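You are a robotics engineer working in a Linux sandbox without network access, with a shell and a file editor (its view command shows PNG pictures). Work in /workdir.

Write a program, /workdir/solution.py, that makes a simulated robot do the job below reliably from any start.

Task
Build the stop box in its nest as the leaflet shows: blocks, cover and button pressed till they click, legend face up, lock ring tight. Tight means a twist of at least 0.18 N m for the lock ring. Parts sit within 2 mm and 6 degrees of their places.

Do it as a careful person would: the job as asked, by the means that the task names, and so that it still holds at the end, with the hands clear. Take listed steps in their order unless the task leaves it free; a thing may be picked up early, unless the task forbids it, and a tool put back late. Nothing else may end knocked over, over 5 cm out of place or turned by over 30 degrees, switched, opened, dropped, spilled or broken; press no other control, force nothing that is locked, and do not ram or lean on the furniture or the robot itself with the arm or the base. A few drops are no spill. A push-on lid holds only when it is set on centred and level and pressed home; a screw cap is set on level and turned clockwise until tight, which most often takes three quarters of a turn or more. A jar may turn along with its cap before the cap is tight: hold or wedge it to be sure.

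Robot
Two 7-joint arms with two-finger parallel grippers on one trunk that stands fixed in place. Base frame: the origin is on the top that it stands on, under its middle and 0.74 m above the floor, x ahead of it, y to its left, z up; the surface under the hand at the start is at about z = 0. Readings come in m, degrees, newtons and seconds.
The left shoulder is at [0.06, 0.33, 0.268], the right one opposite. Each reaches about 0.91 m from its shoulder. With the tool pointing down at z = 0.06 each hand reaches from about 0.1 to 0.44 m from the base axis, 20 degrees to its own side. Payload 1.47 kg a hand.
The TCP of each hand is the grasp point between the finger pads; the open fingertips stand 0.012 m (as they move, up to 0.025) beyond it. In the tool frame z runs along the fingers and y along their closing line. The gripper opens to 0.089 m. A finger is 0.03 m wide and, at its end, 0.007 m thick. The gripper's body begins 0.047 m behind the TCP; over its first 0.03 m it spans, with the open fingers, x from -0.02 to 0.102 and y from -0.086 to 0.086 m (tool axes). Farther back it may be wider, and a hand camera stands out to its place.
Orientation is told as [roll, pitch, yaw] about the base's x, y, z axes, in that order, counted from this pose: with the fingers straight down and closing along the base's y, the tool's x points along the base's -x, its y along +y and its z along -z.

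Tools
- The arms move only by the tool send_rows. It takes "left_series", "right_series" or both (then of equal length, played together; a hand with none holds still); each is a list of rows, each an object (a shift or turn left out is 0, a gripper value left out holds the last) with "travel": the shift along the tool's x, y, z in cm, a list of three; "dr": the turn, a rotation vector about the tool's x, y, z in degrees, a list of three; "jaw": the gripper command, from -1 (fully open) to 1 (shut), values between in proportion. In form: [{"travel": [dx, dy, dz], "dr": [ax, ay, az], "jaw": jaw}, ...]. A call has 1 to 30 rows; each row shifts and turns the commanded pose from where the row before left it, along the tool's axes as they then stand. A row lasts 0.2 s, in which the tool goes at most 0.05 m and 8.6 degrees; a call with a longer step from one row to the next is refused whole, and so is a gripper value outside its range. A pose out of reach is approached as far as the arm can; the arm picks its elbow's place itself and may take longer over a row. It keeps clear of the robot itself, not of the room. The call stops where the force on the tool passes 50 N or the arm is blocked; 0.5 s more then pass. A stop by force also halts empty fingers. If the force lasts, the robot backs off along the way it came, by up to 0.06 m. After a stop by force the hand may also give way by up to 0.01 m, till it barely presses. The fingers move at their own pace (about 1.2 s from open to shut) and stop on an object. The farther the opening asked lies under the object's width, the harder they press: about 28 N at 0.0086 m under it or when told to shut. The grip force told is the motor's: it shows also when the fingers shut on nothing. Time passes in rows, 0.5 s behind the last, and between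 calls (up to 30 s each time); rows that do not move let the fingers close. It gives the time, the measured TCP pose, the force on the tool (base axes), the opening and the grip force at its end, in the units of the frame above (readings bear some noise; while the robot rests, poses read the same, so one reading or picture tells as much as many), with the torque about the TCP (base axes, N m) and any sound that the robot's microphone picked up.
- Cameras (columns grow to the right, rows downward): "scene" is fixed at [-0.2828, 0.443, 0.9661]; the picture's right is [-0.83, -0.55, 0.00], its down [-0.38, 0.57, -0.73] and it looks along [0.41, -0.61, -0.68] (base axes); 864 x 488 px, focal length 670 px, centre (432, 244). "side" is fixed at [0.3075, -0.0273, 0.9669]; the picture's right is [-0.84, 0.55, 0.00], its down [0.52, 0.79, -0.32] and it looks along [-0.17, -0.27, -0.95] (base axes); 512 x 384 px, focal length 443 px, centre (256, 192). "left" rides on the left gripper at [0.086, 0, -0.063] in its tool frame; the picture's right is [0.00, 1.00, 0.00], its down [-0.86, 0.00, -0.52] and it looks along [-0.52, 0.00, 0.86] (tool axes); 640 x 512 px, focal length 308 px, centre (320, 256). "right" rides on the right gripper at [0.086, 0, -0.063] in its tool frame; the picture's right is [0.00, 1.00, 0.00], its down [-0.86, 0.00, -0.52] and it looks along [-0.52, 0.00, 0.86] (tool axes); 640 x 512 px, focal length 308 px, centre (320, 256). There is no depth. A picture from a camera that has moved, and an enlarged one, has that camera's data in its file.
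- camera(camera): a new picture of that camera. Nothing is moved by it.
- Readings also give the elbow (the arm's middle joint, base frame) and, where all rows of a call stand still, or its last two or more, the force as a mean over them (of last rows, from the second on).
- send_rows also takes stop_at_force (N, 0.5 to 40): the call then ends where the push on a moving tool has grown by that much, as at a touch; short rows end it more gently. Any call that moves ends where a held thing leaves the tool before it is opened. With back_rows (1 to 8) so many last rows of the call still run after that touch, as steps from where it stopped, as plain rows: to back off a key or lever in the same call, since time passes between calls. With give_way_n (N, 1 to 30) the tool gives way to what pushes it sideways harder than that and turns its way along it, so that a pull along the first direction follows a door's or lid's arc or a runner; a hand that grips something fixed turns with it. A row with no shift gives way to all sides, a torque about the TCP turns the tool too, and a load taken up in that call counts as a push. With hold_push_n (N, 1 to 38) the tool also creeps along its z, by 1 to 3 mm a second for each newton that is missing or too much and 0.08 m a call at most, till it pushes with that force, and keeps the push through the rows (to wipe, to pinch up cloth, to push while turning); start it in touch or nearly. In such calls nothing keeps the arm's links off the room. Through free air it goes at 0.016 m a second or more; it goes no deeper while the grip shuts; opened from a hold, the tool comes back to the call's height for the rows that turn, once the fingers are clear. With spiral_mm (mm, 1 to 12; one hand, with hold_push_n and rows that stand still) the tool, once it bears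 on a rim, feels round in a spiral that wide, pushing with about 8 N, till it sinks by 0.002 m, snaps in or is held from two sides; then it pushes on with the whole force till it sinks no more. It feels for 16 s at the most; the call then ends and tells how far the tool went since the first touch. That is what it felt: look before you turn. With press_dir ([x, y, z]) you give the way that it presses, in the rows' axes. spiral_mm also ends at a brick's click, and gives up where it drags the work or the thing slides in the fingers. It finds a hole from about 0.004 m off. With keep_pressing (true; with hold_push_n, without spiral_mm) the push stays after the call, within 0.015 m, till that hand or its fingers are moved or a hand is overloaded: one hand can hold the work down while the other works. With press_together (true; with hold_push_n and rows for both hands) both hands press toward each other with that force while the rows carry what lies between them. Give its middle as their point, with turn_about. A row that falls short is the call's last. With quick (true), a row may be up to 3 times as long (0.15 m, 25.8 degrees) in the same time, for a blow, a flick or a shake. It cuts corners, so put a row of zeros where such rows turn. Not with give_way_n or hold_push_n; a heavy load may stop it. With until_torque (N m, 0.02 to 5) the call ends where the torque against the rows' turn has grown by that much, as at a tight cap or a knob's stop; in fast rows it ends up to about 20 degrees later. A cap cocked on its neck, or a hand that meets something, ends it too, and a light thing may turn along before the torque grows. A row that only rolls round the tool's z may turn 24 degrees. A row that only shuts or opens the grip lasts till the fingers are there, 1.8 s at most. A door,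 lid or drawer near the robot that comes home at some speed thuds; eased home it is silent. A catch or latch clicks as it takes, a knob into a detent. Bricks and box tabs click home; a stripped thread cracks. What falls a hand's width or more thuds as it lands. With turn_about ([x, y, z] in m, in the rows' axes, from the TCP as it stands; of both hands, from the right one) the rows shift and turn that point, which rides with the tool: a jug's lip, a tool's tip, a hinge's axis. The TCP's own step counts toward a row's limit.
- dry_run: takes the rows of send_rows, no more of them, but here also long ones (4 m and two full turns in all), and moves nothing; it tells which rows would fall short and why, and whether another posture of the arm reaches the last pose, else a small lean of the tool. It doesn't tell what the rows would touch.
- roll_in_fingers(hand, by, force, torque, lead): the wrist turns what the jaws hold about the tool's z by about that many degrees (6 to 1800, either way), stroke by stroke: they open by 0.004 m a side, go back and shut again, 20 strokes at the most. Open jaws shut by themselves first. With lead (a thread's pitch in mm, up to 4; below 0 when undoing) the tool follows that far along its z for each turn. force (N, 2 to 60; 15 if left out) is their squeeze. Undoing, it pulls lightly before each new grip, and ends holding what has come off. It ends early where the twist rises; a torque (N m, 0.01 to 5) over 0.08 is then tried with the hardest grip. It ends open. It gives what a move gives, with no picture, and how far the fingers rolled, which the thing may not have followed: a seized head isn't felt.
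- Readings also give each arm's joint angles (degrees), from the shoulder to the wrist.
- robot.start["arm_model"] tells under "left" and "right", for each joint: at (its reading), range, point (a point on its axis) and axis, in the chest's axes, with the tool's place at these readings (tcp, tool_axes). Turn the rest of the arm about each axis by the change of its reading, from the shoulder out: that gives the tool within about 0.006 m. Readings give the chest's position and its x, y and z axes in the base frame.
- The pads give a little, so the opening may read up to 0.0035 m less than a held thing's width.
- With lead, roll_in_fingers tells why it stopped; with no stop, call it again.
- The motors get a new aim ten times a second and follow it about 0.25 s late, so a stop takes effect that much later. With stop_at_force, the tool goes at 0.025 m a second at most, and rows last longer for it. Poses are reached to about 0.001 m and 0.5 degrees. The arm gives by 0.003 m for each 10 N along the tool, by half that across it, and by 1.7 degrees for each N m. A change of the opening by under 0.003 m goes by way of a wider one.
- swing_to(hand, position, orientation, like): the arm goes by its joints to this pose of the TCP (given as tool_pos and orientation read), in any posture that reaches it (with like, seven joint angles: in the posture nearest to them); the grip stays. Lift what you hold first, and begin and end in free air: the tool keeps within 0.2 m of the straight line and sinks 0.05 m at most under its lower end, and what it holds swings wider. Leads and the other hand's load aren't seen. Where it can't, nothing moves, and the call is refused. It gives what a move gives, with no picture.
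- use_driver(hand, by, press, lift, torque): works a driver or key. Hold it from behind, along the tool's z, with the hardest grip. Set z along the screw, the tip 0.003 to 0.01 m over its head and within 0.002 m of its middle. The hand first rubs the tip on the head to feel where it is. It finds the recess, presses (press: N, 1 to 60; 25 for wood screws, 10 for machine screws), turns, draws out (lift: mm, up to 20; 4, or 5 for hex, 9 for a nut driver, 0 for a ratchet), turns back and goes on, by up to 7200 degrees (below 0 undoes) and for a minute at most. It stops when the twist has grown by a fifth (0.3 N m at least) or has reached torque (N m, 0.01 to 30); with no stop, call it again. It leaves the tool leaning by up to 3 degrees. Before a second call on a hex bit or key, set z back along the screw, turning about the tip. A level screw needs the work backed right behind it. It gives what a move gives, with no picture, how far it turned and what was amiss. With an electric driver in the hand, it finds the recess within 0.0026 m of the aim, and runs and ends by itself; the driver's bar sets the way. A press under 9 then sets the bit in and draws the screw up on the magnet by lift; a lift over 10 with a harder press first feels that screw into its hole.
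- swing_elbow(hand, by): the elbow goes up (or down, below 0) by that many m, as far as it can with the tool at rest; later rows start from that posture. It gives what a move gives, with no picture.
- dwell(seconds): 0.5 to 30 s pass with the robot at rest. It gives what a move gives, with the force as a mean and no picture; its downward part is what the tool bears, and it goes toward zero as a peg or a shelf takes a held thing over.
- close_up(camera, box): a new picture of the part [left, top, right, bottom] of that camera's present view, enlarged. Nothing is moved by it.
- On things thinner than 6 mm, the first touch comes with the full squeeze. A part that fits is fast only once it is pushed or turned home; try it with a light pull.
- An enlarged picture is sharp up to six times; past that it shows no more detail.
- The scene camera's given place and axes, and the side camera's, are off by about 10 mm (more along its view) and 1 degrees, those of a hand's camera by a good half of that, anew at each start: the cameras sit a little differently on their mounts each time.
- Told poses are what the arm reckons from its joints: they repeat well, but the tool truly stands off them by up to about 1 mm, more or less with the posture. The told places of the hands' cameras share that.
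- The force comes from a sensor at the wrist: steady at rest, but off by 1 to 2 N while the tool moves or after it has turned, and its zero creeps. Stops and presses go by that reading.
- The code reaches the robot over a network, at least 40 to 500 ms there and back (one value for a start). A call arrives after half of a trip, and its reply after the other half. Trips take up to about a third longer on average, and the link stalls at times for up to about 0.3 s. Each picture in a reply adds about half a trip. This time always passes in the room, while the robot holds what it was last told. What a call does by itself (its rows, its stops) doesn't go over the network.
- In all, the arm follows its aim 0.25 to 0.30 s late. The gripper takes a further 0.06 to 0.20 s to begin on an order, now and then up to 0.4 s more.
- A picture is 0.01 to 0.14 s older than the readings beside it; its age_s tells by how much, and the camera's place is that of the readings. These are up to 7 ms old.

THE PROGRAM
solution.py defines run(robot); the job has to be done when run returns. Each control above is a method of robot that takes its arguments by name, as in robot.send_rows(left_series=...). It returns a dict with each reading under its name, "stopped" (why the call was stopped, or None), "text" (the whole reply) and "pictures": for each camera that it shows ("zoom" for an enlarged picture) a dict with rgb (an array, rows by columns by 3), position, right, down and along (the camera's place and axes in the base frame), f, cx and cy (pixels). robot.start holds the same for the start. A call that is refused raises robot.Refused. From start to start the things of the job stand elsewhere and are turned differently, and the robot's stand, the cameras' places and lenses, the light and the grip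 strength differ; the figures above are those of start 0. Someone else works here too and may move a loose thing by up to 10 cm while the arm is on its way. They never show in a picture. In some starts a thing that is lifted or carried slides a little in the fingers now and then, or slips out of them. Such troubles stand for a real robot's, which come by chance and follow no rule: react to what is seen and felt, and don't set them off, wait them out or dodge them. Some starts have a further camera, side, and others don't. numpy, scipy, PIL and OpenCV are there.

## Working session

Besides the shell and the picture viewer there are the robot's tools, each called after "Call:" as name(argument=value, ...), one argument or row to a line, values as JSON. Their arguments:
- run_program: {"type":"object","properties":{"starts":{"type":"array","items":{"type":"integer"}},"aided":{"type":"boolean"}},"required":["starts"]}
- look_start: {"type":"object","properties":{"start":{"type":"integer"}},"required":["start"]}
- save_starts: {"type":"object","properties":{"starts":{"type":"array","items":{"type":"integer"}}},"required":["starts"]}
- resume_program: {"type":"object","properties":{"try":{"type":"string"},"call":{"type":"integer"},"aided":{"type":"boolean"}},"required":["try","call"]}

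Start 0 reads:
t: 0.0
left_tool_pos: [0.4604, -0.0454, 0.2254]
left_orientation: [0.0, 0.0, 0.1]
left_contact_force: [0.0, 0.0, 0.0]
left_torque: [0.0, 0.0, 0.0]
left_finger_gap: 0.0887
left_grip_force: 0.1
left_joint angles: [39.4, 15.3, 4.2, 98.1, -1.2, 66.6, -136.0]
left_elbow: [0.156, 0.2462, 0.5371]
right_tool_pos: [0.3465, -0.4493, 0.3318]
right_orientation: [-0.2, 0.0, 0.0]
right_contact_force: [0.0, 0.0, 0.0]
right_torque: [0.0, 0.0, 0.0]
right_finger_gap: 0.0887
right_grip_force: 0.2
right_joint angles: [-50.4, -35.7, 20.0, 129.4, 11.4, 84.6, 145.0]
right_elbow: [-0.009, -0.2182, 0.535]
chest position: [-0.0001, 0.0001, 0.2681]
chest axes: [[1.0, 0.0, 0.0], [0.0, 1.0, 0.0], [0.0, 0.0, 1.0]]
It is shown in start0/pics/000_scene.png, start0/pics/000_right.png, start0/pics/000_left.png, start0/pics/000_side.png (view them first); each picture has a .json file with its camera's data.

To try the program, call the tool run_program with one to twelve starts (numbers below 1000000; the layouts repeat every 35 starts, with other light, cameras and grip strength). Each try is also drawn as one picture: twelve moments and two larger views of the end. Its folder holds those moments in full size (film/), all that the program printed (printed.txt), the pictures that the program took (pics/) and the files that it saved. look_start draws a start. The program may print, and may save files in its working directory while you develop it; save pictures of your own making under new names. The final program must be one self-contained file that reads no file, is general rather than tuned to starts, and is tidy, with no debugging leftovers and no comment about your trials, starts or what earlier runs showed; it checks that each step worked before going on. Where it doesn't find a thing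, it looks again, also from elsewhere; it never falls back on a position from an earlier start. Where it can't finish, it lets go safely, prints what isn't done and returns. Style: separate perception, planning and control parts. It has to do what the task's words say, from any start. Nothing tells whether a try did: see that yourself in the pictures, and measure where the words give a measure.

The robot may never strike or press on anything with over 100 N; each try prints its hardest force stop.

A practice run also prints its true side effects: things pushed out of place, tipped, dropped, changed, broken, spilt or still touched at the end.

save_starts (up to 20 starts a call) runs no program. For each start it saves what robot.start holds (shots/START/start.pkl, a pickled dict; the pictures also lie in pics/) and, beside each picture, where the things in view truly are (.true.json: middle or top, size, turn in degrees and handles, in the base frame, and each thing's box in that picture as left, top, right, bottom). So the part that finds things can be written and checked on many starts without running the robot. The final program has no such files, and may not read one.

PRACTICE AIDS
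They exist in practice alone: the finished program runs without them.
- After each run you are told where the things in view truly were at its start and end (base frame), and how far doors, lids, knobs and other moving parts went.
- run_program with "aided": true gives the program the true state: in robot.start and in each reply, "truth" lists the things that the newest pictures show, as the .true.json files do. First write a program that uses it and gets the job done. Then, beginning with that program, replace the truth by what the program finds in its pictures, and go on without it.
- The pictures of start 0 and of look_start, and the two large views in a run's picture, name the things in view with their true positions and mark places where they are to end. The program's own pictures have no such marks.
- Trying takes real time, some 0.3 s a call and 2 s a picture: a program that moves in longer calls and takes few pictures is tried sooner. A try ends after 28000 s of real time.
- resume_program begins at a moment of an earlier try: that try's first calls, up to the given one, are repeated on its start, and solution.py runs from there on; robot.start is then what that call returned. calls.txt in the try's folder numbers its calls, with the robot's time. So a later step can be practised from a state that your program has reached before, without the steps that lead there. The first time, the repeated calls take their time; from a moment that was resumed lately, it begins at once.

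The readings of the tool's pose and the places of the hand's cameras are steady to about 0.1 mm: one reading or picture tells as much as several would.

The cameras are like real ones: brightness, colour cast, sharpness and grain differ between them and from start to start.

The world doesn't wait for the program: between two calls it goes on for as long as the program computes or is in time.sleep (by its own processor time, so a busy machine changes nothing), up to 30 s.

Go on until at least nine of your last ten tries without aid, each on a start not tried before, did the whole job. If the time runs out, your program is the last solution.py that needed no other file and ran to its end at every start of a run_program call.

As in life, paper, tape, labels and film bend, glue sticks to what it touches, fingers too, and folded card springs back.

```bash
cd /workdir; ls -laR . | head -50; cat start0/pics/*.json | head -150; nproc; free -g; python3 -V
```

```text
.:
total 16
drwxr-xr-x  4 agent agent 4096 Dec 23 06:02 .
drwxr-xr-x 22 root  root  4096 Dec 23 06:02 ..
drwxr-xr-x  2 agent agent 4096 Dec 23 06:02 pics
drwxr-xr-x  3 agent agent 4096 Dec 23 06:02 start0

./pics:
total 8
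drwxr-xr-x 2 agent agent 4096 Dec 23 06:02 .
drwxr-xr-x 4 agent agent 4096 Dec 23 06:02 ..

./start0:
total 12
drwxr-xr-x 3 agent agent 4096 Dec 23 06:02 .
drwxr-xr-x 4 agent agent 4096 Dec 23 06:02 ..
drwxr-xr-x 2 agent agent 4096 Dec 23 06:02 pics

./start0/pics:
total 1664
drwxr-xr-x 2 agent agent   4096 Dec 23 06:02 .
drwxr-xr-x 3 agent agent   4096 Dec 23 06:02 ..
-rw-r--r-- 1 agent agent    196 Jan  1  1970 000_left.json
-rw-r--r-- 1 agent agent 396513 Jan  1  1970 000_left.png
-rw-r--r-- 1 agent agent    192 Jan  1  1970 000_right.json
-rw-r--r-- 1 agent agent 364506 Jan  1  1970 000_right.png
-rw-r--r-- 1 agent agent    197 Jan  1  1970 000_scene.json
-rw-r--r-- 1 agent agent 612157 Jan  1  1970 000_scene.png
-rw-r--r-- 1 agent agent    198 Jan  1  1970 000_side.json
-rw-r--r-- 1 agent agent 299271 Jan  1  1970 000_side.png
{"position": [0.3742, -0.0454, 0.2889], "right": [-0.002, 1.0, -0.0007], "down": [0.8557, 0.0021, 0.5175], "along": [0.5175, 0.0004, -0.8557], "f": 308.0, "cx": 320.0, "cy": 256.0, "age_s": 0.084}{"position": [0.261, -0.4494, 0.3949], "right": [0.0, 1.0, -0.0039], "down": [0.8558, 0.002, 0.5174], "along": [0.5174, -0.0034, -0.8558], "f": 308.0, "cx": 320.0, "cy": 256.0, "age_s": 0.068}{"position": [-0.2828, 0.443, 0.9661], "right": [-0.832, -0.5548, 0.0], "down": [-0.3787, 0.5679, -0.7308], "along": [0.4054, -0.608, -0.6826], "f": 670.4, "cx": 432.0, "cy": 244.0, "age_s": 0.072}{"position": [0.3075, -0.0273, 0.9669], "right": [-0.8372, 0.547, 0.0], "down": [0.5183, 0.7933, -0.3195], "along": [-0.1748, -0.2675, -0.9476], "f": 443.3, "cx": 256.0, "cy": 192.0, "age_s": 0.073}2
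               total        used        free      shared  buff/cache   available
Mem:               3           0           3           0           0           3
Swap:              0           0           0
Python 3.13.15
```

View /workdir/start0/pics/000_scene.png

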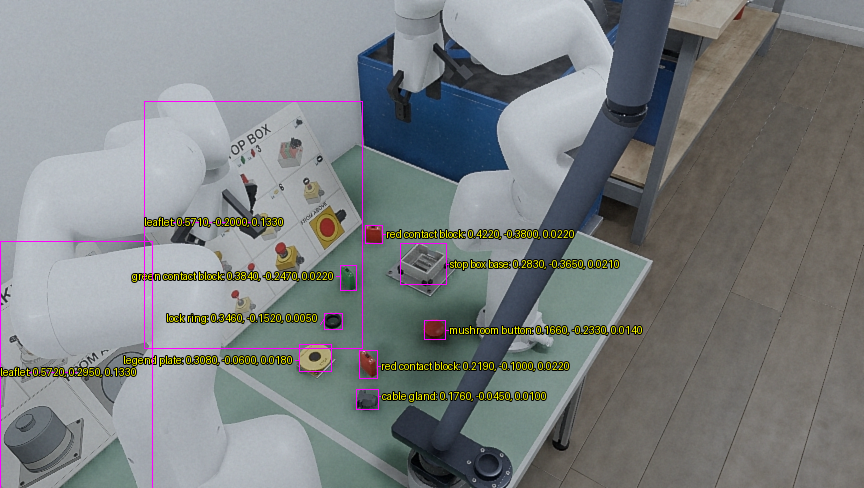

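View /workdir/start0/pics/000_right.png

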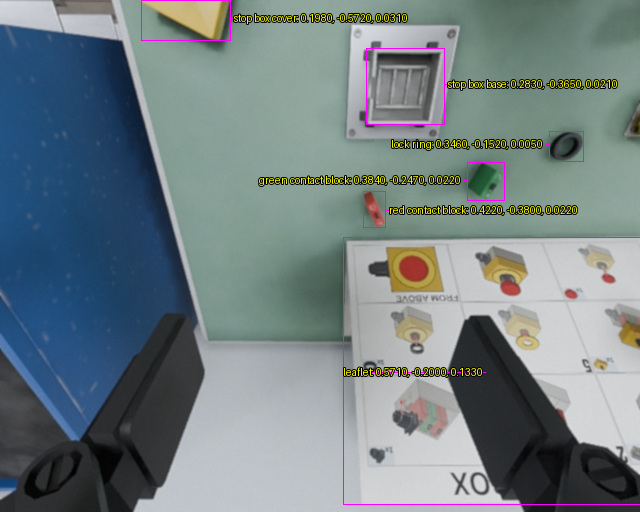

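View /workdir/start0/pics/000_left.png

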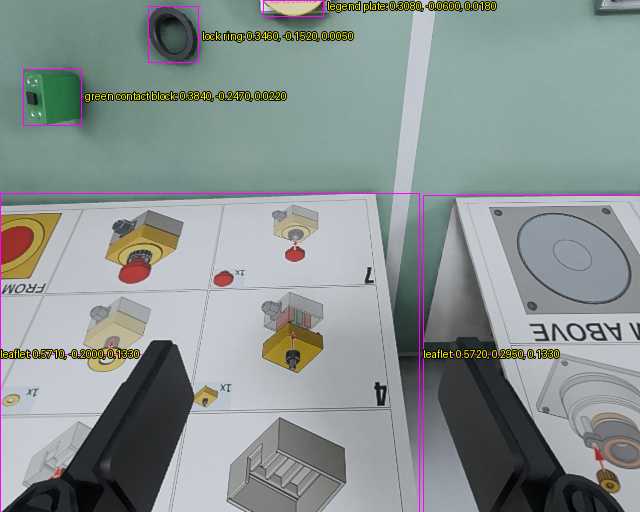

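View /workdir/start0/pics/000_side.png

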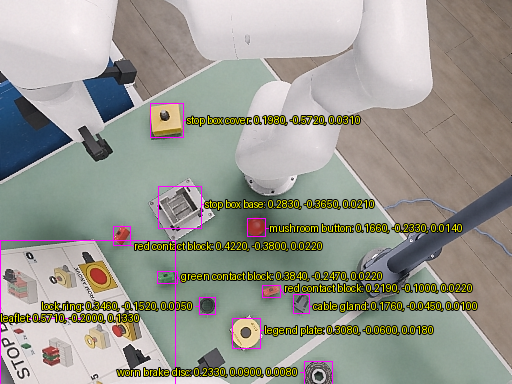

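Call:
save_starts(
  starts=[0,1,2,3,4,5,6,7,8,9,10,11,12,13,14,15,16,17,18,19],
)

```text
shots/0: start.pkl, pics/000_scene.true.json, pics/000_right.true.json, pics/000_left.true.json, pics/000_side.true.json
shots/1: start.pkl, pics/000_scene.true.json, pics/000_right.true.json, pics/000_left.true.json, pics/000_side.true.json
shots/2: start.pkl, pics/000_scene.true.json, pics/000_right.true.json, pics/000_left.true.json, pics/000_side.true.json
shots/3: start.pkl, pics/000_scene.true.json, pics/000_right.true.json, pics/000_left.true.json, pics/000_side.true.json
shots/4: start.pkl, pics/000_scene.true.json, pics/000_right.true.json, pics/000_left.true.json, pics/000_side.true.json
shots/5: start.pkl, pics/000_scene.true.json, pics/000_right.true.json, pics/000_left.true.json, pics/000_side.true.json
shots/6: start.pkl, pics/000_scene.true.json, pics/000_right.true.json, pics/000_left.true.json, pics/000_side.true.json
shots/7: start.pkl, pics/000_scene.true.json, pics/000_right.true.json, pics/000_left.true.json, pics/000_side.true.json
shots/8: start.pkl, pics/000_scene.true.json, pics/000_right.true.json, pics/000_left.true.json, pics/000_side.true.json
shots/9: start.pkl, pics/000_scene.true.json, pics/000_right.true.json, pics/000_left.true.json, pics/000_side.true.json
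shots/10: start.pkl, pics/000_scene.true.json, pics/000_right.true.json, pics/000_left.true.json, pics/000_side.true.json
shots/11: start.pkl, pics/000_scene.true.json, pics/000_right.true.json, pics/000_left.true.json, pics/000_side.true.json
shots/12: start.pkl, pics/000_scene.true.json, pics/000_right.true.json, pics/000_left.true.json, pics/000_side.true.json
shots/13: start.pkl, pics/000_scene.true.json, pics/000_right.true.json, pics/000_left.true.json, pics/000_side.true.json
shots/14: start.pkl, pics/000_scene.true.json, pics/000_right.true.json, pics/000_left.true.json, pics/000_side.true.json
shots/15: start.pkl, pics/000_scene.true.json, pics/000_right.true.json, pics/000_left.true.json, pics/000_side.true.json
shots/16: start.pkl, pics/000_scene.true.json, pics/000_right.true.json, pics/000_left.true.json, pics/000_side.true.json
shots/17: start.pkl, pics/000_scene.true.json, pics/000_right.true.json, pics/000_left.true.json, pics/000_side.true.json
shots/18: start.pkl, pics/000_scene.true.json, pics/000_right.true.json, pics/000_left.true.json, pics/000_side.true.json
shots/19: start.pkl, pics/000_scene.true.json, pics/000_right.true.json, pics/000_left.true.json, pics/000_side.true.json
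```

```bash
cd /workdir; ls -R shots | head -40; cat shots/0/pics/*scene*.true.json; python3 -c "
import pickle
d=pickle.load(open('shots/0/start.pkl','rb'))
for k,v in d.items():
    if k!='pictures': print(k,':',v)
"; pip list 2>/dev/null; which gcc g++ cc
```

```text
shots:
0
1
10
11
12
13
14
15
16
17
18
19
2
3
4
5
6
7
8
9

shots/0:
pics
start.pkl

shots/0/pics:
000_left.json
000_left.png
000_left.true.json
000_right.json
000_right.png
000_right.true.json
000_scene.json
000_scene.png
000_scene.true.json
000_side.json
000_side.png
000_side.true.json

{"time_s": 0.0, "things": [{"name": "cable gland", "centre": [0.176, -0.045, 0.01], "size": [0.034, 0.026, 0.021], "yaw": -157.0, "tilt": 0, "foot_top_z": [0.0, 0.021], "box": [356, 389, 378, 409]}, {"name": "legend plate", "centre": [0.308, -0.06, 0.018], "size": [0.058, 0.058, 0.003], "yaw": -90.0, "tilt": 0, "foot_top_z": [0.016, 0.019], "box": [299, 344, 331, 371]}, {"name": "stop box cover", "centre": [0.198, -0.572, 0.031], "size": [0.068, 0.068, 0.061], "yaw": 65.0, "tilt": 0, "foot_top_z": [0.0, 0.061]}, {"name": "lock ring", "centre": [0.346, -0.152, 0.005], "size": [0.033, 0.033, 0.01], "yaw": 32.0, "tilt": 0, "foot_top_z": [0.0, 0.01], "box": [324, 313, 342, 329]}, {"name": "mushroom button", "centre": [0.166, -0.233, 0.014], "size": [0.04, 0.04, 0.028], "yaw": 140.0, "tilt": 0, "foot_top_z": [0.0, 0.028], "box": [424, 320, 445, 339]}, {"name": "red contact block", "centre": [0.219, -0.1, 0.022], "size": [0.012, 0.034, 0.044], "yaw": 74.0, "tilt": 0, "foot_top_z": [0.0, 0.044], "box": [359, 350, 377, 378]}, {"name": "green contact block", "centre": [0.384, -0.247, 0.022], "size": [0.012, 0.034, 0.044], "yaw": 71.0, "tilt": 0, "foot_top_z": [0.0, 0.044], "box": [340, 265, 356, 290]}, {"name": "red contact block",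 "centre": [0.422, -0.38, 0.022], "size": [0.012, 0.034, 0.044], "yaw": -62.0, "tilt": 0, "foot_top_z": [0.0, 0.044], "box": [365, 225, 382, 243]}, {"name": "leaflet", "centre": [0.571, -0.2, 0.133], "size": [0.42, 0.193, 0.265], "yaw": -89.0, "tilt": 0, "foot_top_z": [0.0, 0.265], "box": [144, 101, 362, 348]}, {"name": "stop box base", "centre": [0.283, -0.365, 0.021], "size": [0.068, 0.068, 0.03], "yaw": -90.0, "tilt": 0, "foot_top_z": [0.006, 0.036], "box": [400, 243, 446, 284]}, {"name": "worn brake disc", "centre": [0.233, 0.09, 0.008], "size": [0.056, 0.056, 0.016], "yaw": -80.0, "tilt": 0, "foot_top_z": [0.0, 0.016]}, {"name": "leaflet", "centre": [0.572, 0.295, 0.133], "size": [0.42, 0.193, 0.265], "yaw": -90.0, "tilt": 0, "foot_top_z": [0.0, 0.265], "box": [0, 241, 152, 488]}]}stopped : None
text : t: 0.0
left_tool_pos: [0.4604, -0.0454, 0.2254]
left_orientation: [0.0, 0.0, 0.1]
left_contact_force: [0.0, 0.0, 0.0]
left_torque: [0.0, 0.0, 0.0]
left_finger_gap: 0.0887
left_grip_force: 0.1
left_joint angles: [39.4, 15.3, 4.2, 98.1, -1.2, 66.6, -136.0]
left_elbow: [0.156, 0.2462, 0.5371]
right_tool_pos: [0.3465, -0.4493, 0.3318]
right_orientation: [-0.2, 0.0, 0.0]
right_contact_force: [0.0, 0.0, 0.0]
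right_torque: [0.0, 0.0, 0.0]
right_finger_gap: 0.0887
right_grip_force: 0.2
right_joint angles: [-50.4, -35.7, 20.0, 129.4, 11.4, 84.6, 145.0]
right_elbow: [-0.009, -0.2182, 0.535]
chest position: [-0.0001, 0.0001, 0.2681]
chest axes: [[1.0, 0.0, 0.0], [0.0, 1.0, 0.0], [0.0, 0.0, 1.0]]
t : 0.0
left_tool_pos : [0.4604, -0.0454, 0.2254]
left_orientation : [0.0, 0.0, 0.1]
left_contact_force : [0.0, 0.0, 0.0]
left_torque : [0.0, 0.0, 0.0]
left_finger_gap : 0.0887
left_grip_force : 0.1
left_joint angles : [39.4, 15.3, 4.2, 98.1, -1.2, 66.6, -136.0]
left_elbow : [0.156, 0.2462, 0.5371]
right_tool_pos : [0.3465, -0.4493, 0.3318]
right_orientation : [-0.2, 0.0, 0.0]
right_contact_force : [0.0, 0.0, 0.0]
right_torque : [0.0, 0.0, 0.0]
right_finger_gap : 0.0887
right_grip_force : 0.2
right_joint angles : [-50.4, -35.7, 20.0, 129.4, 11.4, 84.6, 145.0]
right_elbow : [-0.009, -0.2182, 0.535]
chest position : [-0.0001, 0.0001, 0.2681]
chest axes : [[1.0, 0.0, 0.0], [0.0, 1.0, 0.0], [0.0, 0.0, 1.0]]
arm_model : {'left': {'at': [39.41, 15.27, 4.22, 98.13, -1.2, 66.64, -135.99], 'range': [[-175.0, 175.0], [-116.0, 118.0], [-175.0, 175.0], [-3.0, 181.0], [-175.0, 175.0], [-95.0, 178.0], [-175.0, 175.0]], 'point': [[0.06, 0.33, 0.0], [0.06, 0.33, 0.0], [0.1196, 0.281, 0.2827], [0.1562, 0.246, 0.2689], [0.4058, 0.0075, 0.2043], [0.4058, 0.0075, 0.2043], [0.4605, -0.0452, 0.1073]], 'axis': [[0.0, 0.0, -1.0], [0.6349, 0.7726, 0.0], [-0.2035, 0.1672, -0.9647], [0.688, 0.7255, -0.0194], [-0.6609, 0.6373, 0.3964], [0.6941, 0.7199, -0.0001], [0.0001, 0.0001, 1.0]], 'slides': [False, False, False, False, False, False, False], 'tcp': [0.4605, -0.0452, -0.0425], 'tool_axes': [[-1.0, -0.001, 0.0001], [-0.001, 1.0, -0.0001], [-0.0001, -0.0001, -1.0]]}, 'right': {'at': [-50.42, -35.66, 20.01, 129.44,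 11.4, 84.57, 145.04], 'range': [[-175.0, 175.0], [-116.0, 118.0], [-175.0, 175.0], [-3.0, 181.0], [-175.0, 175.0], [-95.0, 178.0], [-175.0, 175.0]], 'point': [[0.06, -0.33, 0.0], [0.06, -0.33, 0.0], [-0.0488, -0.1984, 0.2381], [-0.0094, -0.2178, 0.2669], [0.2845, -0.4049, 0.3106], [0.2845, -0.4049, 0.3106], [0.3467, -0.4488, 0.2137]], 'axis': [[0.0, 0.0, 1.0], [0.7707, 0.6372, 0.0], [-0.3714, 0.4493, 0.8125], [0.547, 0.813, -0.1995], [0.8153, -0.5715, -0.0931], [0.5738, 0.819, -0.0027], [-0.0004, -0.003, -1.0]], 'slides': [False, False, False, False, False, False, False], 'tcp': [0.3467, -0.4492, 0.0639], 'tool_axes': [[-1.0, 0.0008, 0.0004], [0.0008, 1.0, -0.003], [-0.0004, -0.003, -1.0]]}}which: no gcc in (/usr/local/sbin:/usr/local/bin:/usr/sbin:/usr/bin:/sbin:/bin)
which: no g++ in (/usr/local/sbin:/usr/local/bin:/usr/sbin:/usr/bin:/sbin:/bin)
which: no cc in (/usr/local/sbin:/usr/local/bin:/usr/sbin:/usr/bin:/sbin:/bin)
```

Call:
save_starts(
  starts=[20,21,22,23,24,25,26,27,28,29,30,31,32,33,34],
)

```text
shots/20: start.pkl, pics/000_scene.true.json, pics/000_right.true.json, pics/000_left.true.json, pics/000_side.true.json
shots/21: start.pkl, pics/000_scene.true.json, pics/000_right.true.json, pics/000_left.true.json, pics/000_side.true.json
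shots/22: start.pkl, pics/000_scene.true.json, pics/000_right.true.json, pics/000_left.true.json, pics/000_side.true.json
shots/23: start.pkl, pics/000_scene.true.json, pics/000_right.true.json, pics/000_left.true.json, pics/000_side.true.json
shots/24: start.pkl, pics/000_scene.true.json, pics/000_right.true.json, pics/000_left.true.json, pics/000_side.true.json
shots/25: start.pkl, pics/000_scene.true.json, pics/000_right.true.json, pics/000_left.true.json, pics/000_side.true.json
shots/26: start.pkl, pics/000_scene.true.json, pics/000_right.true.json, pics/000_left.true.json, pics/000_side.true.json
shots/27: start.pkl, pics/000_scene.true.json, pics/000_right.true.json, pics/000_left.true.json, pics/000_side.true.json
shots/28: start.pkl, pics/000_scene.true.json, pics/000_right.true.json, pics/000_left.true.json, pics/000_side.true.json
shots/29: start.pkl, pics/000_scene.true.json, pics/000_right.true.json, pics/000_left.true.json, pics/000_side.true.json
shots/30: start.pkl, pics/000_scene.true.json, pics/000_right.true.json, pics/000_left.true.json, pics/000_side.true.json
shots/31: start.pkl, pics/000_scene.true.json, pics/000_right.true.json, pics/000_left.true.json, pics/000_side.true.json
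shots/32: start.pkl, pics/000_scene.true.json, pics/000_right.true.json, pics/000_left.true.json, pics/000_side.true.json
shots/33: start.pkl, pics/000_scene.true.json, pics/000_right.true.json, pics/000_left.true.json, pics/000_side.true.json
shots/34: start.pkl, pics/000_scene.true.json, pics/000_right.true.json, pics/000_left.true.json, pics/000_side.true.json
```

```bash
cd /workdir; mkdir -p dev tmp; mv summ.py dev/; cat > dev/common.py <<'E'
import json,glob,pickle,sys,numpy as np,cv2
def load(s):
    d=pickle.load(open(f'/workdir/shots/{s}/start.pkl','rb'))
    th={}
    for f in glob.glob(f'/workdir/shots/{s}/pics/*.true.json'):
        for t in json.load(open(f))['things']:
            th[(t['name'],tuple(t['centre']))]=t
    return d,[th[k] for k in sorted(th)]
def save(name,rgb): cv2.imwrite('/workdir/tmp/'+name,cv2.cvtColor(np.ascontiguousarray(rgb),cv2.COLOR_RGB2BGR))
def montage(ims,cols,size=None):
    if size: ims=[cv2.resize(i,size,interpolation=cv2.INTER_AREA if i.shape[1]>size[0] else cv2.INTER_CUBIC) for i in ims]
    h=max(i.shape[0] for i in ims); w=max(i.shape[1] for i in ims)
    rows=(len(ims)+cols-1)//cols
    M=np.zeros((rows*h,cols*w,3),np.uint8)
    for k,i in enumerate(ims): M[k//cols*h:k//cols*h+i.shape[0],k%cols*w:k%cols*w+i.shape[1]]=i
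    return M
E
cd dev; python3 -c "
from common import *
for s in range(35):
    d,th=load(s)
    o=[]
    for n in ['stop box base','legend plate','leaflet','stop box cover','cable gland','lock ring','mushroom button','green contact block','red contact block']:
        o.append(n[:3]+n[-3:]+':'+' '.join('(%.2f,%.2f,%d%s)'%(t['centre'][0],t['centre'][1],t['yaw'],' T%d'%t['tilt'] if t['tilt'] else '') for t in th if t['name']==n and (n!='leaflet' or t['centre'][1]<0.15)))
    print(s,' '.join(o))
names=set()
for s in range(35):
    d,th=load(s)
    for t in th: names.add((t['name'],tuple(t['size'])))
for n in sorted(names): print(n)
save('scenes.png',montage([load(s)[0]['pictures']['scene']['rgb'] for s in range(1,13)],3,(648,366)))
"
```

```text
0 stoase:(0.28,-0.36,-90) legate:(0.31,-0.06,-90) lealet:(0.57,-0.20,-89) stover:(0.20,-0.57,65) caband:(0.18,-0.04,-157) locing:(0.35,-0.15,32) muston:(0.17,-0.23,140) greock:(0.38,-0.25,71) redock:(0.22,-0.10,74) (0.42,-0.38,-62)
1 stoase:(0.33,-0.36,-90) legate:(0.36,-0.06,-90) lealet:(0.56,-0.28,-80) stover:(0.51,-0.60,149) caband:(0.39,-0.20,141) locing:(0.38,-0.47,45) muston:(0.32,-0.47,-68) greock:(0.20,-0.34,-154) redock:(0.16,0.02,80) (0.29,-0.22,52)
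2 stoase:(0.33,-0.36,-90) legate:(0.36,-0.06,-90) lealet:(0.63,-0.34,-88) stover:(0.20,-0.49,127) caband:(0.33,-0.23,176) locing:(0.30,-0.57,-81) muston:(0.49,-0.42,-3) greock:(0.32,-0.17,168) redock:(0.46,-0.24,-67) (0.47,-0.08,5)
3 stoase:(0.28,-0.12,-90) legate:(0.31,0.19,-90) lealet:(0.56,-0.12,-91) stover:(0.29,-0.30,-66) caband:(0.41,0.23,-121) locing:(0.32,-0.00,-58) muston:(0.15,-0.13,129) greock:(0.19,0.04,174) redock:(0.25,0.15,-20) (0.42,-0.14,-142)
4 stoase:(0.33,-0.36,-90) legate:(0.36,-0.06,-90) lealet:(0.62,-0.28,-94) stover:(0.37,-0.50,132) caband:(0.47,-0.32,-82) locing:(0.33,-0.25,11) muston:(0.27,-0.26,-57) greock:(0.42,-0.18,-152) redock:(0.21,-0.32,-15) (0.22,-0.20,113)
5 stoase:(0.23,-0.36,-90) legate:(0.26,-0.06,-90) lealet:(0.53,-0.33,-91) stover:(0.29,-0.21,162) caband:(0.15,-0.16,84) locing:(0.36,-0.43,-18) muston:(0.19,-0.25,24) greock:(0.23,0.02,-24) redock:(0.26,-0.48,172) (0.32,-0.12,179)
6 stoase:(0.33,-0.36,-90) legate:(0.36,-0.06,-90) lealet:(0.62,-0.33,-91) stover:(0.42,-0.53,177) caband:(0.30,-0.48,-141) locing:(0.44,-0.37,49) muston:(0.20,-0.61,114) greock:(0.19,-0.25,130) redock:(0.26,-0.28,-97) (0.41,-0.20,102)
7 stoase:(0.33,-0.36,-90) legate:(0.36,-0.06,-90) lealet:(0.63,-0.34,-89) stover:(0.38,-0.56,6) caband:(0.34,-0.20,-56) locing:(0.41,-0.20,173) muston:(0.23,-0.37,-145) greock:(0.43,-0.31,-14) redock:(0.14,-0.14,18) (0.33,-0.27,-52)
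8 stoase:(0.33,-0.36,-90) legate:(0.36,-0.06,-90) lealet:(0.63,-0.40,-90) stover:(0.29,-0.55,98) caband:(0.20,-0.44,-163) locing:(0.49,-0.16,77) muston:(0.40,-0.47,45) greock:(0.27,-0.21,106) redock:(0.20,-0.24,113) (0.47,-0.24,-68)
9 stoase:(0.33,-0.36,-90) legate:(0.36,-0.06,-90) lealet:(0.63,-0.36,-87) stover:(0.45,-0.29,-155) caband:(0.44,-0.08,76) locing:(0.22,-0.45,-79) muston:(0.28,-0.19,-26) greock:(0.44,-0.17,-172) redock:(0.16,0.00,58) (0.31,-0.29,145)
10 stoase:(0.28,-0.12,-90) legate:(0.31,0.19,-90) lealet:(0.58,-0.06,-91) stover:(0.29,-0.25,-128) caband:(0.40,-0.11,-129) locing:(0.30,-0.00,176) muston:(0.14,-0.21,74) greock:(0.42,-0.18,110) redock:(0.14,-0.10,-23) (0.18,0.09,163)
11 stoase:(0.33,-0.36,-90) legate:(0.36,-0.06,-90) lealet:(0.61,-0.32,-92) stover:(0.36,-0.23,-4) caband:(0.28,-0.12,-114) locing:(0.43,-0.21,72) muston:(0.44,-0.31,18) greock:(0.19,-0.48,-104) redock:(0.16,-0.34,5) (0.24,-0.25,140)
12 stoase:(0.33,-0.36,-90) legate:(0.36,-0.06,-90) lealet:(0.63,-0.33,-91) stover:(0.23,-0.47,171) caband:(0.36,-0.20,-150) locing:(0.13,-0.48,-71) muston:(0.42,-0.55,-167) greock:(0.46,-0.34,81) redock:(0.22,-0.39,-161) (0.24,-0.19,-2)
13 stoase:(0.33,-0.36,-90) legate:(0.36,-0.06,-90) lealet:(0.60,-0.32,-87) stover:(0.22,-0.34,14) caband:(0.41,-0.45,143) locing:(0.32,-0.58,-43) muston:(0.19,-0.58,-103) greock:(0.40,-0.16,54) redock:(0.17,-0.25,-128) (0.37,-0.26,50)
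14 stoase:(0.23,-0.17,-90) legate:(0.26,0.14,-90) lealet:(0.51,-0.18,-88) stover:(0.19,-0.30,-10) caband:(0.29,0.20,169) locing:(0.33,-0.26,-158) muston:(0.12,-0.05,151) greock:(0.08,-0.17,64) redock:(0.10,0.11,16) (0.20,-0.02,132)
15 stoase:(0.28,-0.12,-90) legate:(0.31,0.19,-90) lealet:(0.57,-0.14,-92) stover:(0.29,-0.30,26) caband:(0.31,-0.20,89) locing:(0.39,-0.15,-153) muston:(0.23,0.03,-46) greock:(0.37,-0.06,-167) redock:(0.20,0.14,72) (0.28,0.27,-37)
16 stoase:(0.28,-0.12,-90) legate:(0.31,0.19,-90) lealet:(0.56,-0.09,-93) stover:(0.25,-0.29,65) caband:(0.38,-0.07,-30) locing:(0.34,-0.21,45) muston:(0.06,-0.20,73) greock:(0.38,-0.12,-111) redock:(0.23,-0.01,37) (0.39,0.19,-125)
17 stoase:(0.33,-0.36,-90) legate:(0.36,-0.06,-90) lealet:(0.59,-0.32,-99) stover:(0.18,-0.29,-154) caband:(0.28,-0.04,146) locing:(0.34,-0.48,67) muston:(0.25,-0.48,-111) greock:(0.37,-0.24,-170) redock:(0.23,-0.39,16) (0.45,0.02,156)
18 stoase:(0.33,-0.36,-90) legate:(0.36,-0.06,-90) lealet:(0.62,-0.29,-90) stover:(0.34,-0.23,-144) caband:(0.20,-0.29,9) locing:(0.21,-0.37,134) muston:(0.46,-0.23,23) greock:(0.52,0.02,73) redock:(0.20,-0.24,22) (0.48,-0.14,-29)
19 stoase:(0.33,-0.36,-90) legate:(0.36,-0.06,-90) lealet:(0.63,-0.31,-92) stover:(0.24,-0.18,-126) caband:(0.36,-0.24,-28) locing:(0.47,-0.45,-140) muston:(0.24,-0.63,-179) greock:(0.23,-0.52,122) redock:(0.17,-0.37,-8) (0.43,-0.23,-151)
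20 stoase:(0.33,-0.36,-90) legate:(0.36,-0.06,-90) lealet:(0.60,-0.37,-89) stover:(0.29,-0.48,-103) caband:(0.17,-0.38,-138) locing:(0.33,-0.23,-4) muston:(0.45,-0.47,139) greock:(0.20,-0.23,-171) redock:(0.23,-0.32,83) (0.43,-0.25,74)
21 stoase:(0.33,-0.36,-90) legate:(0.36,-0.06,-90) lealet:(0.61,-0.23,-92) stover:(0.28,-0.23,18) caband:(0.37,-0.21,-144) locing:(0.41,-0.47,12) muston:(0.23,-0.54,77) greock:(0.13,-0.06,173) redock:(0.21,-0.40,30) (0.30,-0.09,-33)
22 stoase: legate:(0.36,-0.06,-90) lealet:(0.59,-0.26,-88) stover:(0.36,-0.58,20) caband:(0.23,-0.39,-85) locing:(0.41,-0.38,127) muston:(0.38,-0.48,-59) greock:(0.34,-0.18,-103) redock:(0.17,-0.45,-170) (0.24,-0.25,170)
23 stoase:(0.33,-0.36,-90) legate:(0.36,-0.06,-90) lealet:(0.54,-0.37,-94) stover:(0.20,-0.16,109) caband:(0.45,-0.07,-66) locing:(0.24,-0.48,179) muston:(0.36,-0.25,75) greock:(0.29,-0.23,162) redock:(0.11,-0.02,-9) (0.38,-0.47,-107)
24 stoase:(0.33,-0.36,-90) legate:(0.36,-0.06,-90) lealet:(0.59,-0.27,-93) stover:(0.41,-0.51,-76) caband:(0.31,-0.23,163) locing:(0.39,-0.22,175) muston:(0.21,-0.25,91) greock:(0.17,-0.11,36) redock:(0.23,-0.08,54) (0.38,-0.13,45)
25 stoase:(0.33,-0.36,-90) legate:(0.36,-0.06,-90) lealet:(0.60,-0.31,-90) stover:(0.21,-0.29,-63) caband:(0.46,-0.15,-174) locing:(0.20,-0.57,-22) muston:(0.38,-0.49,-75) greock:(0.41,-0.31,-106) redock:(0.25,-0.14,71) (0.30,-0.22,77)
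26 stoase: legate:(0.36,-0.06,-90) lealet:(0.61,-0.26,-85) stover:(0.14,-0.53,31) caband:(0.21,-0.41,-129) locing:(0.43,-0.46,-128) muston:(0.33,-0.51,143) greock:(0.20,-0.03,44) redock:(0.22,0.02,-80) (0.37,-0.24,-143)
27 stoase:(0.23,-0.17,-90) legate:(0.26,0.14,-90) lealet:(0.52,-0.02,-93) stover:(0.08,-0.17,-146) caband:(0.35,-0.13,5) locing:(0.34,-0.21,-93) muston:(0.28,-0.07,-7) greock:(0.10,0.01,18) redock:(-0.02,0.17,-12) (0.34,-0.06,30)
28 stoase:(0.33,-0.36,-90) legate:(0.36,-0.06,-90) lealet:(0.61,-0.25,-96) stover:(0.32,-0.54,-132) caband:(0.24,-0.29,114) locing:(0.47,-0.53,-128) muston:(0.42,-0.45,77) greock:(0.45,-0.23,75) redock:(0.16,-0.21,-88) (0.19,-0.28,-172)
29 stoase:(0.33,-0.36,-90) legate:(0.36,-0.06,-90) lealet:(0.58,-0.39,-99) stover:(0.24,-0.25,94) caband:(0.32,-0.16,41) locing:(0.30,-0.56,-167) muston:(0.21,-0.51,-136) greock:(0.14,-0.10,110) redock:(0.40,-0.21,171) (0.40,-0.28,-97)
30 stoase:(0.23,-0.36,-90) legate:(0.26,-0.06,-90) lealet:(0.50,-0.39,-97) stover:(0.19,-0.52,-105) caband:(0.29,-0.21,-60) locing:(0.33,-0.46,-134) muston:(0.16,-0.25,138) greock:(0.40,-0.09,158) redock:(0.08,-0.16,153) (0.22,-0.15,54)
31 stoase:(0.23,-0.17,-90) legate:(0.26,0.14,-90) lealet:(0.49,-0.09,-98) stover:(0.10,-0.21,-41) caband:(0.17,-0.00,119) locing:(0.20,-0.06,64) muston:(0.19,-0.35,144) greock:(0.05,0.14,77) redock:(0.25,0.21,0) (0.28,-0.09,-30)
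32 stoase:(0.33,-0.36,-90) legate:(0.36,-0.06,-90) lealet:(0.57,-0.20,-90) stover:(0.23,-0.51,2) caband:(0.20,-0.31,-58) locing:(0.27,-0.15,84) muston:(0.34,-0.25,-108) greock:(0.35,-0.12,45) redock:(0.26,-0.06,-65) (0.44,-0.39,29)
33 stoase:(0.33,-0.36,-90) legate:(0.36,-0.06,-90) lealet:(0.62,-0.32,-90) stover:(0.37,-0.52,-145) caband:(0.47,-0.42,76) locing:(0.20,-0.29,-33) muston:(0.38,-0.28,-73) greock:(0.12,-0.24,-2) redock:(0.27,-0.28,135) (0.32,-0.12,33)
34 stoase:(0.33,-0.36,-90) legate:(0.36,-0.06,-90) lealet:(0.62,-0.27,-94) stover:(0.36,-0.22,-141) caband:(0.18,-0.15,-2) locing:(0.23,-0.51,79) muston:(0.41,-0.40,-34) greock:(0.18,-0.34,94) redock:(0.27,-0.09,-119) (0.47,-0.18,-162)Traceback (most recent call last):
  File "<string>", line 12, in <module>
    for t in th: names.add((t['name'],tuple(t['size'])))
                                            ~^^^^^^^^
KeyError: 'size'
```

View /workdir/tmp/scenes.png

```text
The path /workdir/tmp/scenes.png does not exist. Please provide a valid path.
```

```bash
cd /workdir/dev; python3 -c "
from common import *
names={}
for s in range(35):
    d,th=load(s)
    for t in th: names.setdefault((t['name'],tuple(t.get('size',[]))),[]).append(s)
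    for t in th:
        if 'size' not in t and s<10: print(s,t)
for n in sorted(names): print(n,len(names[n]))
save('scenes.png',montage([load(s)[0]['pictures']['scene']['rgb'] for s in range(1,13)],3,(648,366)))
save('sides.png',montage([load(s)[0]['pictures']['side']['rgb'] for s in range(1,13)],4))
"
```

```text
6 {'name': 'top tool cabinet drawer', 'centre': [0.416, -1.03, 0.123], 'handles': [[0.256, -1.03, 0.172]], 'moves': 'slides', 'axis': [-1.0, 0.0, 0.0], 'now': 0.0, 'shut_open': [0.0, 0.375]}
('cable gland', (0.034, 0.026, 0.021)) 35
('green contact block', (0.012, 0.034, 0.044)) 35
('joint cover', (0.105, 0.105, 0.078)) 24
('leaflet', (0.42, 0.193, 0.265)) 54
('legend plate', (0.058, 0.058, 0.003)) 35
('lock ring', (0.033, 0.033, 0.01)) 35
('mushroom button', (0.04, 0.04, 0.028)) 35
('red contact block', (0.012, 0.034, 0.044)) 70
('safety goggles', (0.164, 0.159, 0.076)) 22
('second tool cabinet drawer', ()) 3
('stop box base', (0.068, 0.068, 0.03)) 33
('stop box cover', (0.068, 0.068, 0.061)) 35
('top tool cabinet drawer', ()) 7
('worn brake disc', (0.056, 0.056, 0.016)) 27
```

View /workdir/tmp/scenes.png

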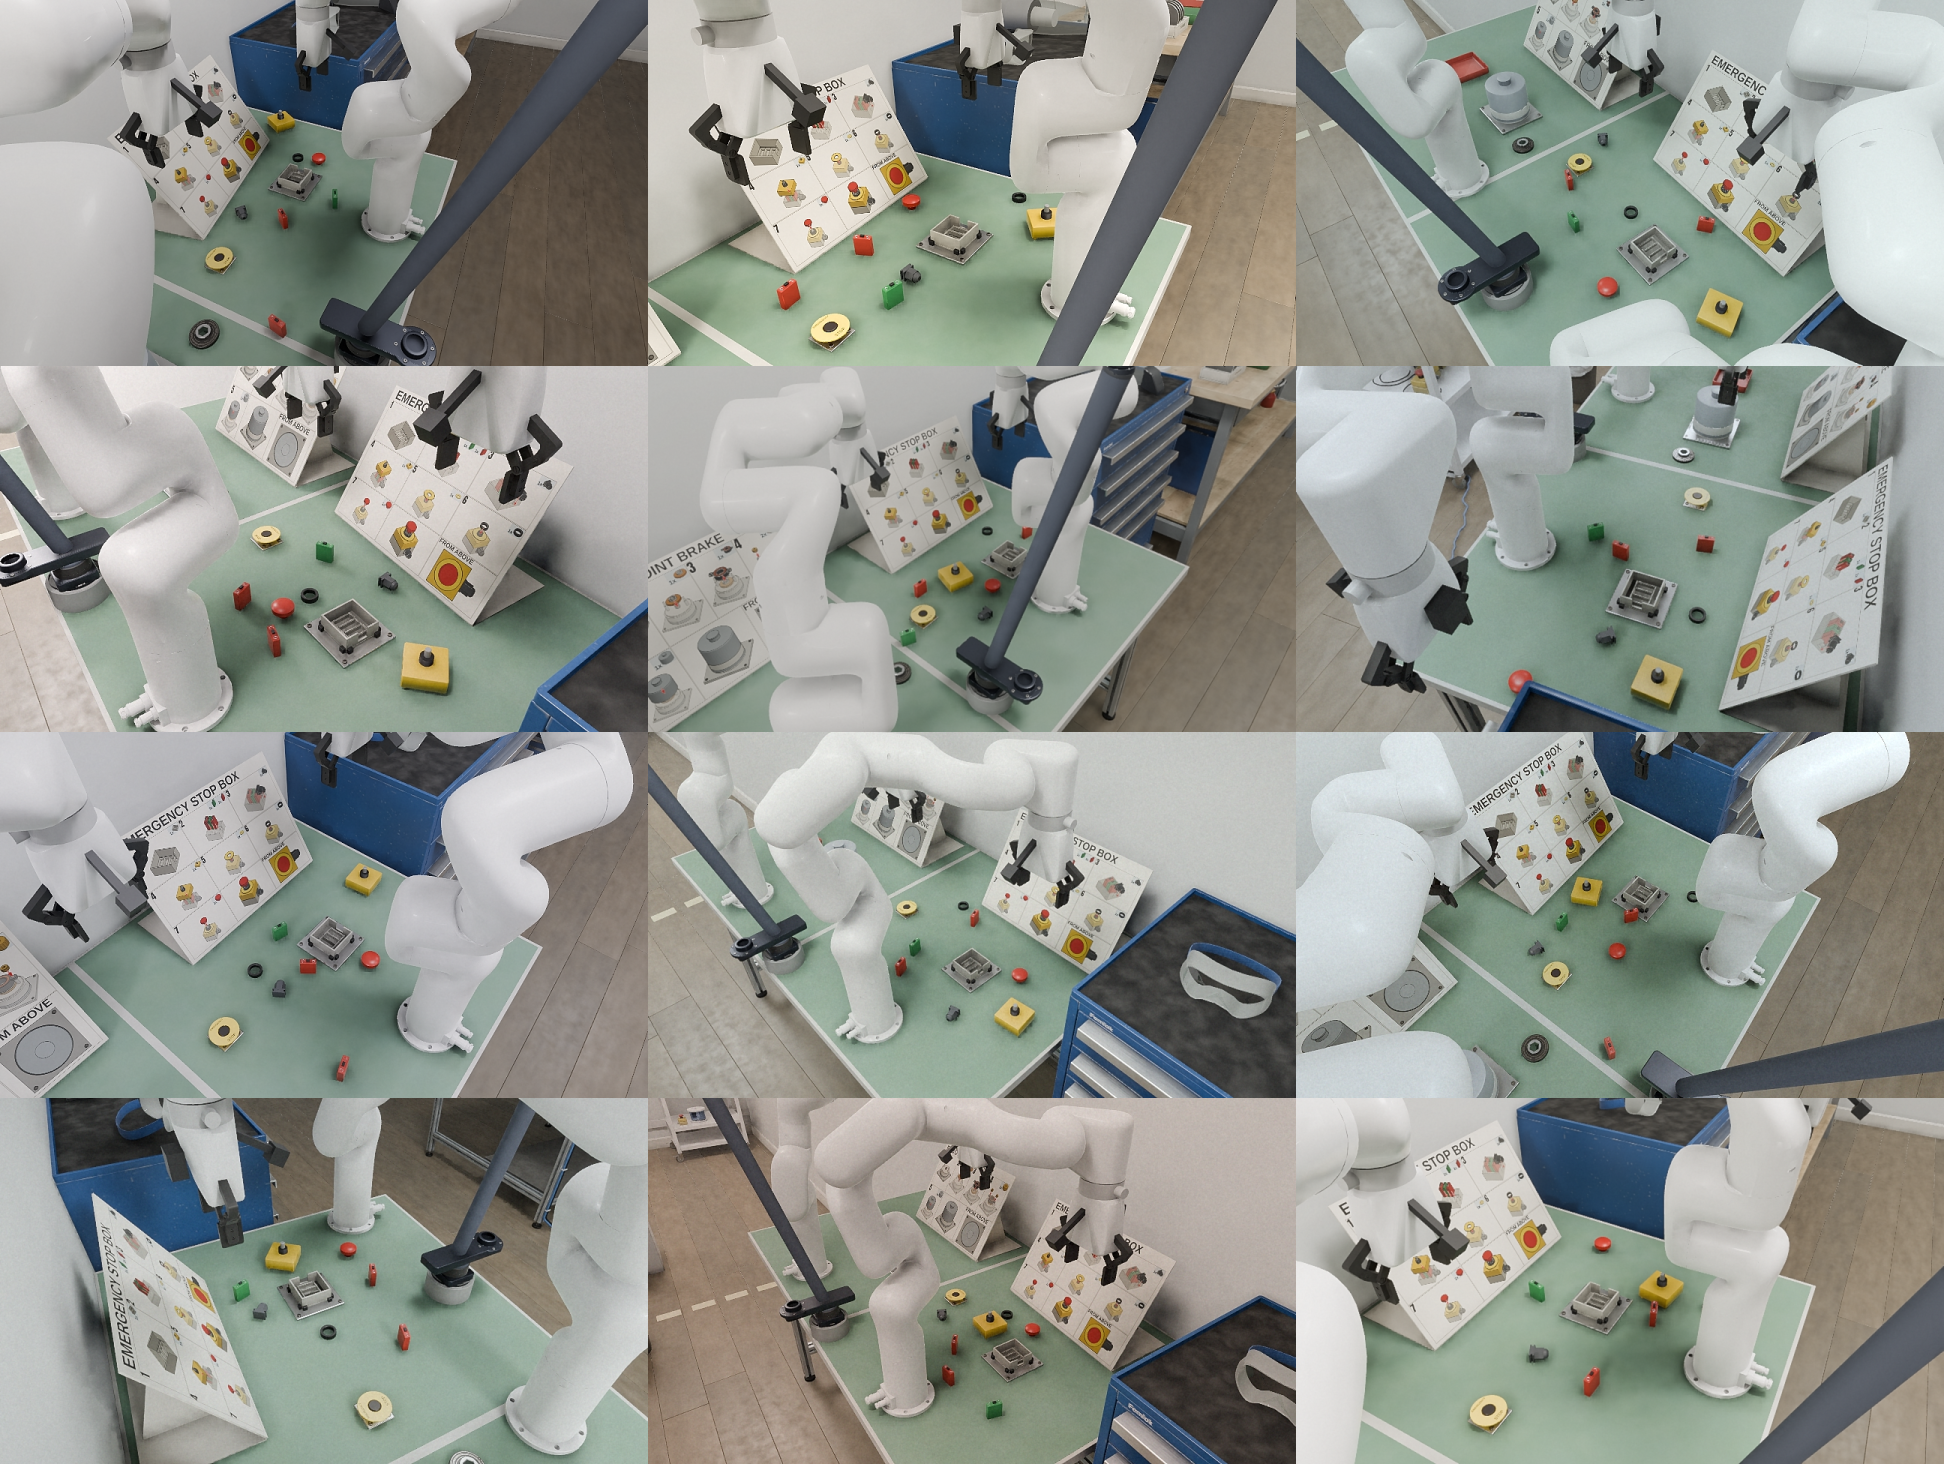

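```bash
cd /workdir; cat > dev/lib0.py <<'E'
import numpy as np, cv2, pickle
from scipy.spatial.transform import Rotation as Rot
R0=np.diag([-1.,1,-1])
def rot(rpy): return Rot.from_euler('xyz',rpy,degrees=True).as_matrix()@R0
class Bot:
    def __init__(s,robot):
        s.r=robot; s.last=robot.start; s.n=0
    def pose(s,h): return np.array(s.last[h+'_tool_pos']),rot(s.last[h+'_orientation'])
    def call(s,name,**k):
        r=getattr(s.r,name)(**k)
        if 'left_tool_pos' in r or 'right_tool_pos' in r: s.last={**s.last,**r}
        return r
    def rows(s,p0,Ra,p1,Rb,step=0.04,deg=8.0):
        rv=Rot.from_matrix(Ra.T@Rb).as_rotvec()
        n=int(max(1,np.ceil(np.linalg.norm(p1-p0)/step),np.ceil(np.degrees(np.linalg.norm(rv))/deg)))
        out=[]
        for i in range(n):
            Ri=Ra@Rot.from_rotvec(rv*i/n).as_matrix()
            out.append({'travel':(Ri.T@(p1-p0)/n*100).tolist(),'dr':np.degrees(rv/n).tolist()})
        return out
    def move(s,h,p,R=None,jaw=None,step=0.04,**k):
        p0,Ra=s.pose(h)
        if R is None: R=Ra
        rows=s.rows(p0,Ra,np.array(p,float),R,step)
        if jaw is not None:
            for r in rows: r['jaw']=jaw
        for i in range(0,len(rows),30):
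            r=s.call('send_rows',**{h+'_series':rows[i:i+30]},**k)
            if r['stopped']: break
        q,Rq=s.pose(h)
        print('move',h,np.round(p,4),'->',q,s.last[h+'_orientation'],'F',s.last[h+'_contact_force'],'gap',s.last[h+'_finger_gap'],r['stopped'],list(r['pictures']))
        return r
    def snap(s,cam,name,box=None):
        r=s.call('camera',camera=cam) if box is None else s.call('close_up',camera=cam,box=[int(b) for b in box])
        pic=r['pictures'].get('zoom' if box is not None else cam)
        cv2.imwrite(name+'.png',pic['rgb'][...,::-1])
        pickle.dump(pic,open(name+'.pkl','wb'))
        return pic
def project(pic,P):
    d=np.array(P,float)-pic['position']
    z=d@np.array(pic['along'])
    return np.stack([pic['cx']+pic['f']*(d@np.array(pic['right']))/z,pic['cy']+pic['f']*(d@np.array(pic['down']))/z],-1)
E
cat dev/lib0.py > solution.py; cat >> solution.py <<'E'
def look_at(b,h,target,yaw,dist,name,half=0.05,pitch=0):
    R=rot([0,0,yaw])@Rot.from_euler('y',pitch,degrees=True).as_matrix()
    along=R@np.array([-0.52,0,0.86]); along/=np.linalg.norm(along)
    cam=np.array(target)-along*dist
    p=cam-R@np.array([0.086,0,-0.063])
    b.move(h,p,R)
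    pic=b.snap(h,name+'_full')
    u=project(pic,target); w=half/dist*308
    b.snap(h,name,[u[0]-w*1.25,u[1]-w,u[0]+w*1.25,u[1]+w])
def run(robot):
    b=Bot(robot)
    print(robot.start.keys())
    r=b.move('left',[0.40,0.25,0.33])
    print(r['text'])
    b.move('right',[0.40,-0.22,0.33],rot([0,-25,0]))
    b.snap('right','leaf_full')
    r=b.call('close_up',camera='right',box=[120,0,520,320]); print(r['text']); print({k:(v if k!='rgb' else v.shape) for k,v in r['pictures']['zoom'].items()})
    pic=b.snap('right','leaf_full2')
    # leaflet cells
    for i,(x,z) in enumerate([(0.61,0.19),(0.56,0.115),(0.51,0.045)]):
        for j,y in enumerate([-0.06,-0.2,-0.34]):
            u=project(pic,[x,y,z]); w=50
            try: b.snap('right',f'cell{i}{j}',[u[0]-w*1.6,u[1]-w*1.1,u[0]+w*1.6,u[1]+w*1.1])
            except Exception as e: print(e)
    b.move('right',[0.33,-0.30,0.25],rot([0,0,0]))
    look_at(b,'right',[0.283,-0.365,0.02],0,0.20,'base0',0.06)
    look_at(b,'right',[0.283,-0.365,0.02],60,0.20,'base60',0.06)
    look_at(b,'right',[0.283,-0.365,0.02],-90,0.20,'base-90',0.06)
    look_at(b,'right',[0.283,-0.365,0.02],0,0.22,'basetop',0.06,pitch=31)
    look_at(b,'right',[0.384,-0.247,0.02],0,0.20,'green',0.035)
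    look_at(b,'right',[0.346,-0.152,0.005],0,0.20,'ring',0.035)
    look_at(b,'right',[0.308,-0.06,0.015],0,0.20,'legend',0.045)
    look_at(b,'right',[0.176,-0.045,0.01],60,0.20,'gland',0.035)
    look_at(b,'right',[0.219,-0.1,0.02],60,0.20,'red',0.035)
E
```

```text
(no output)
```

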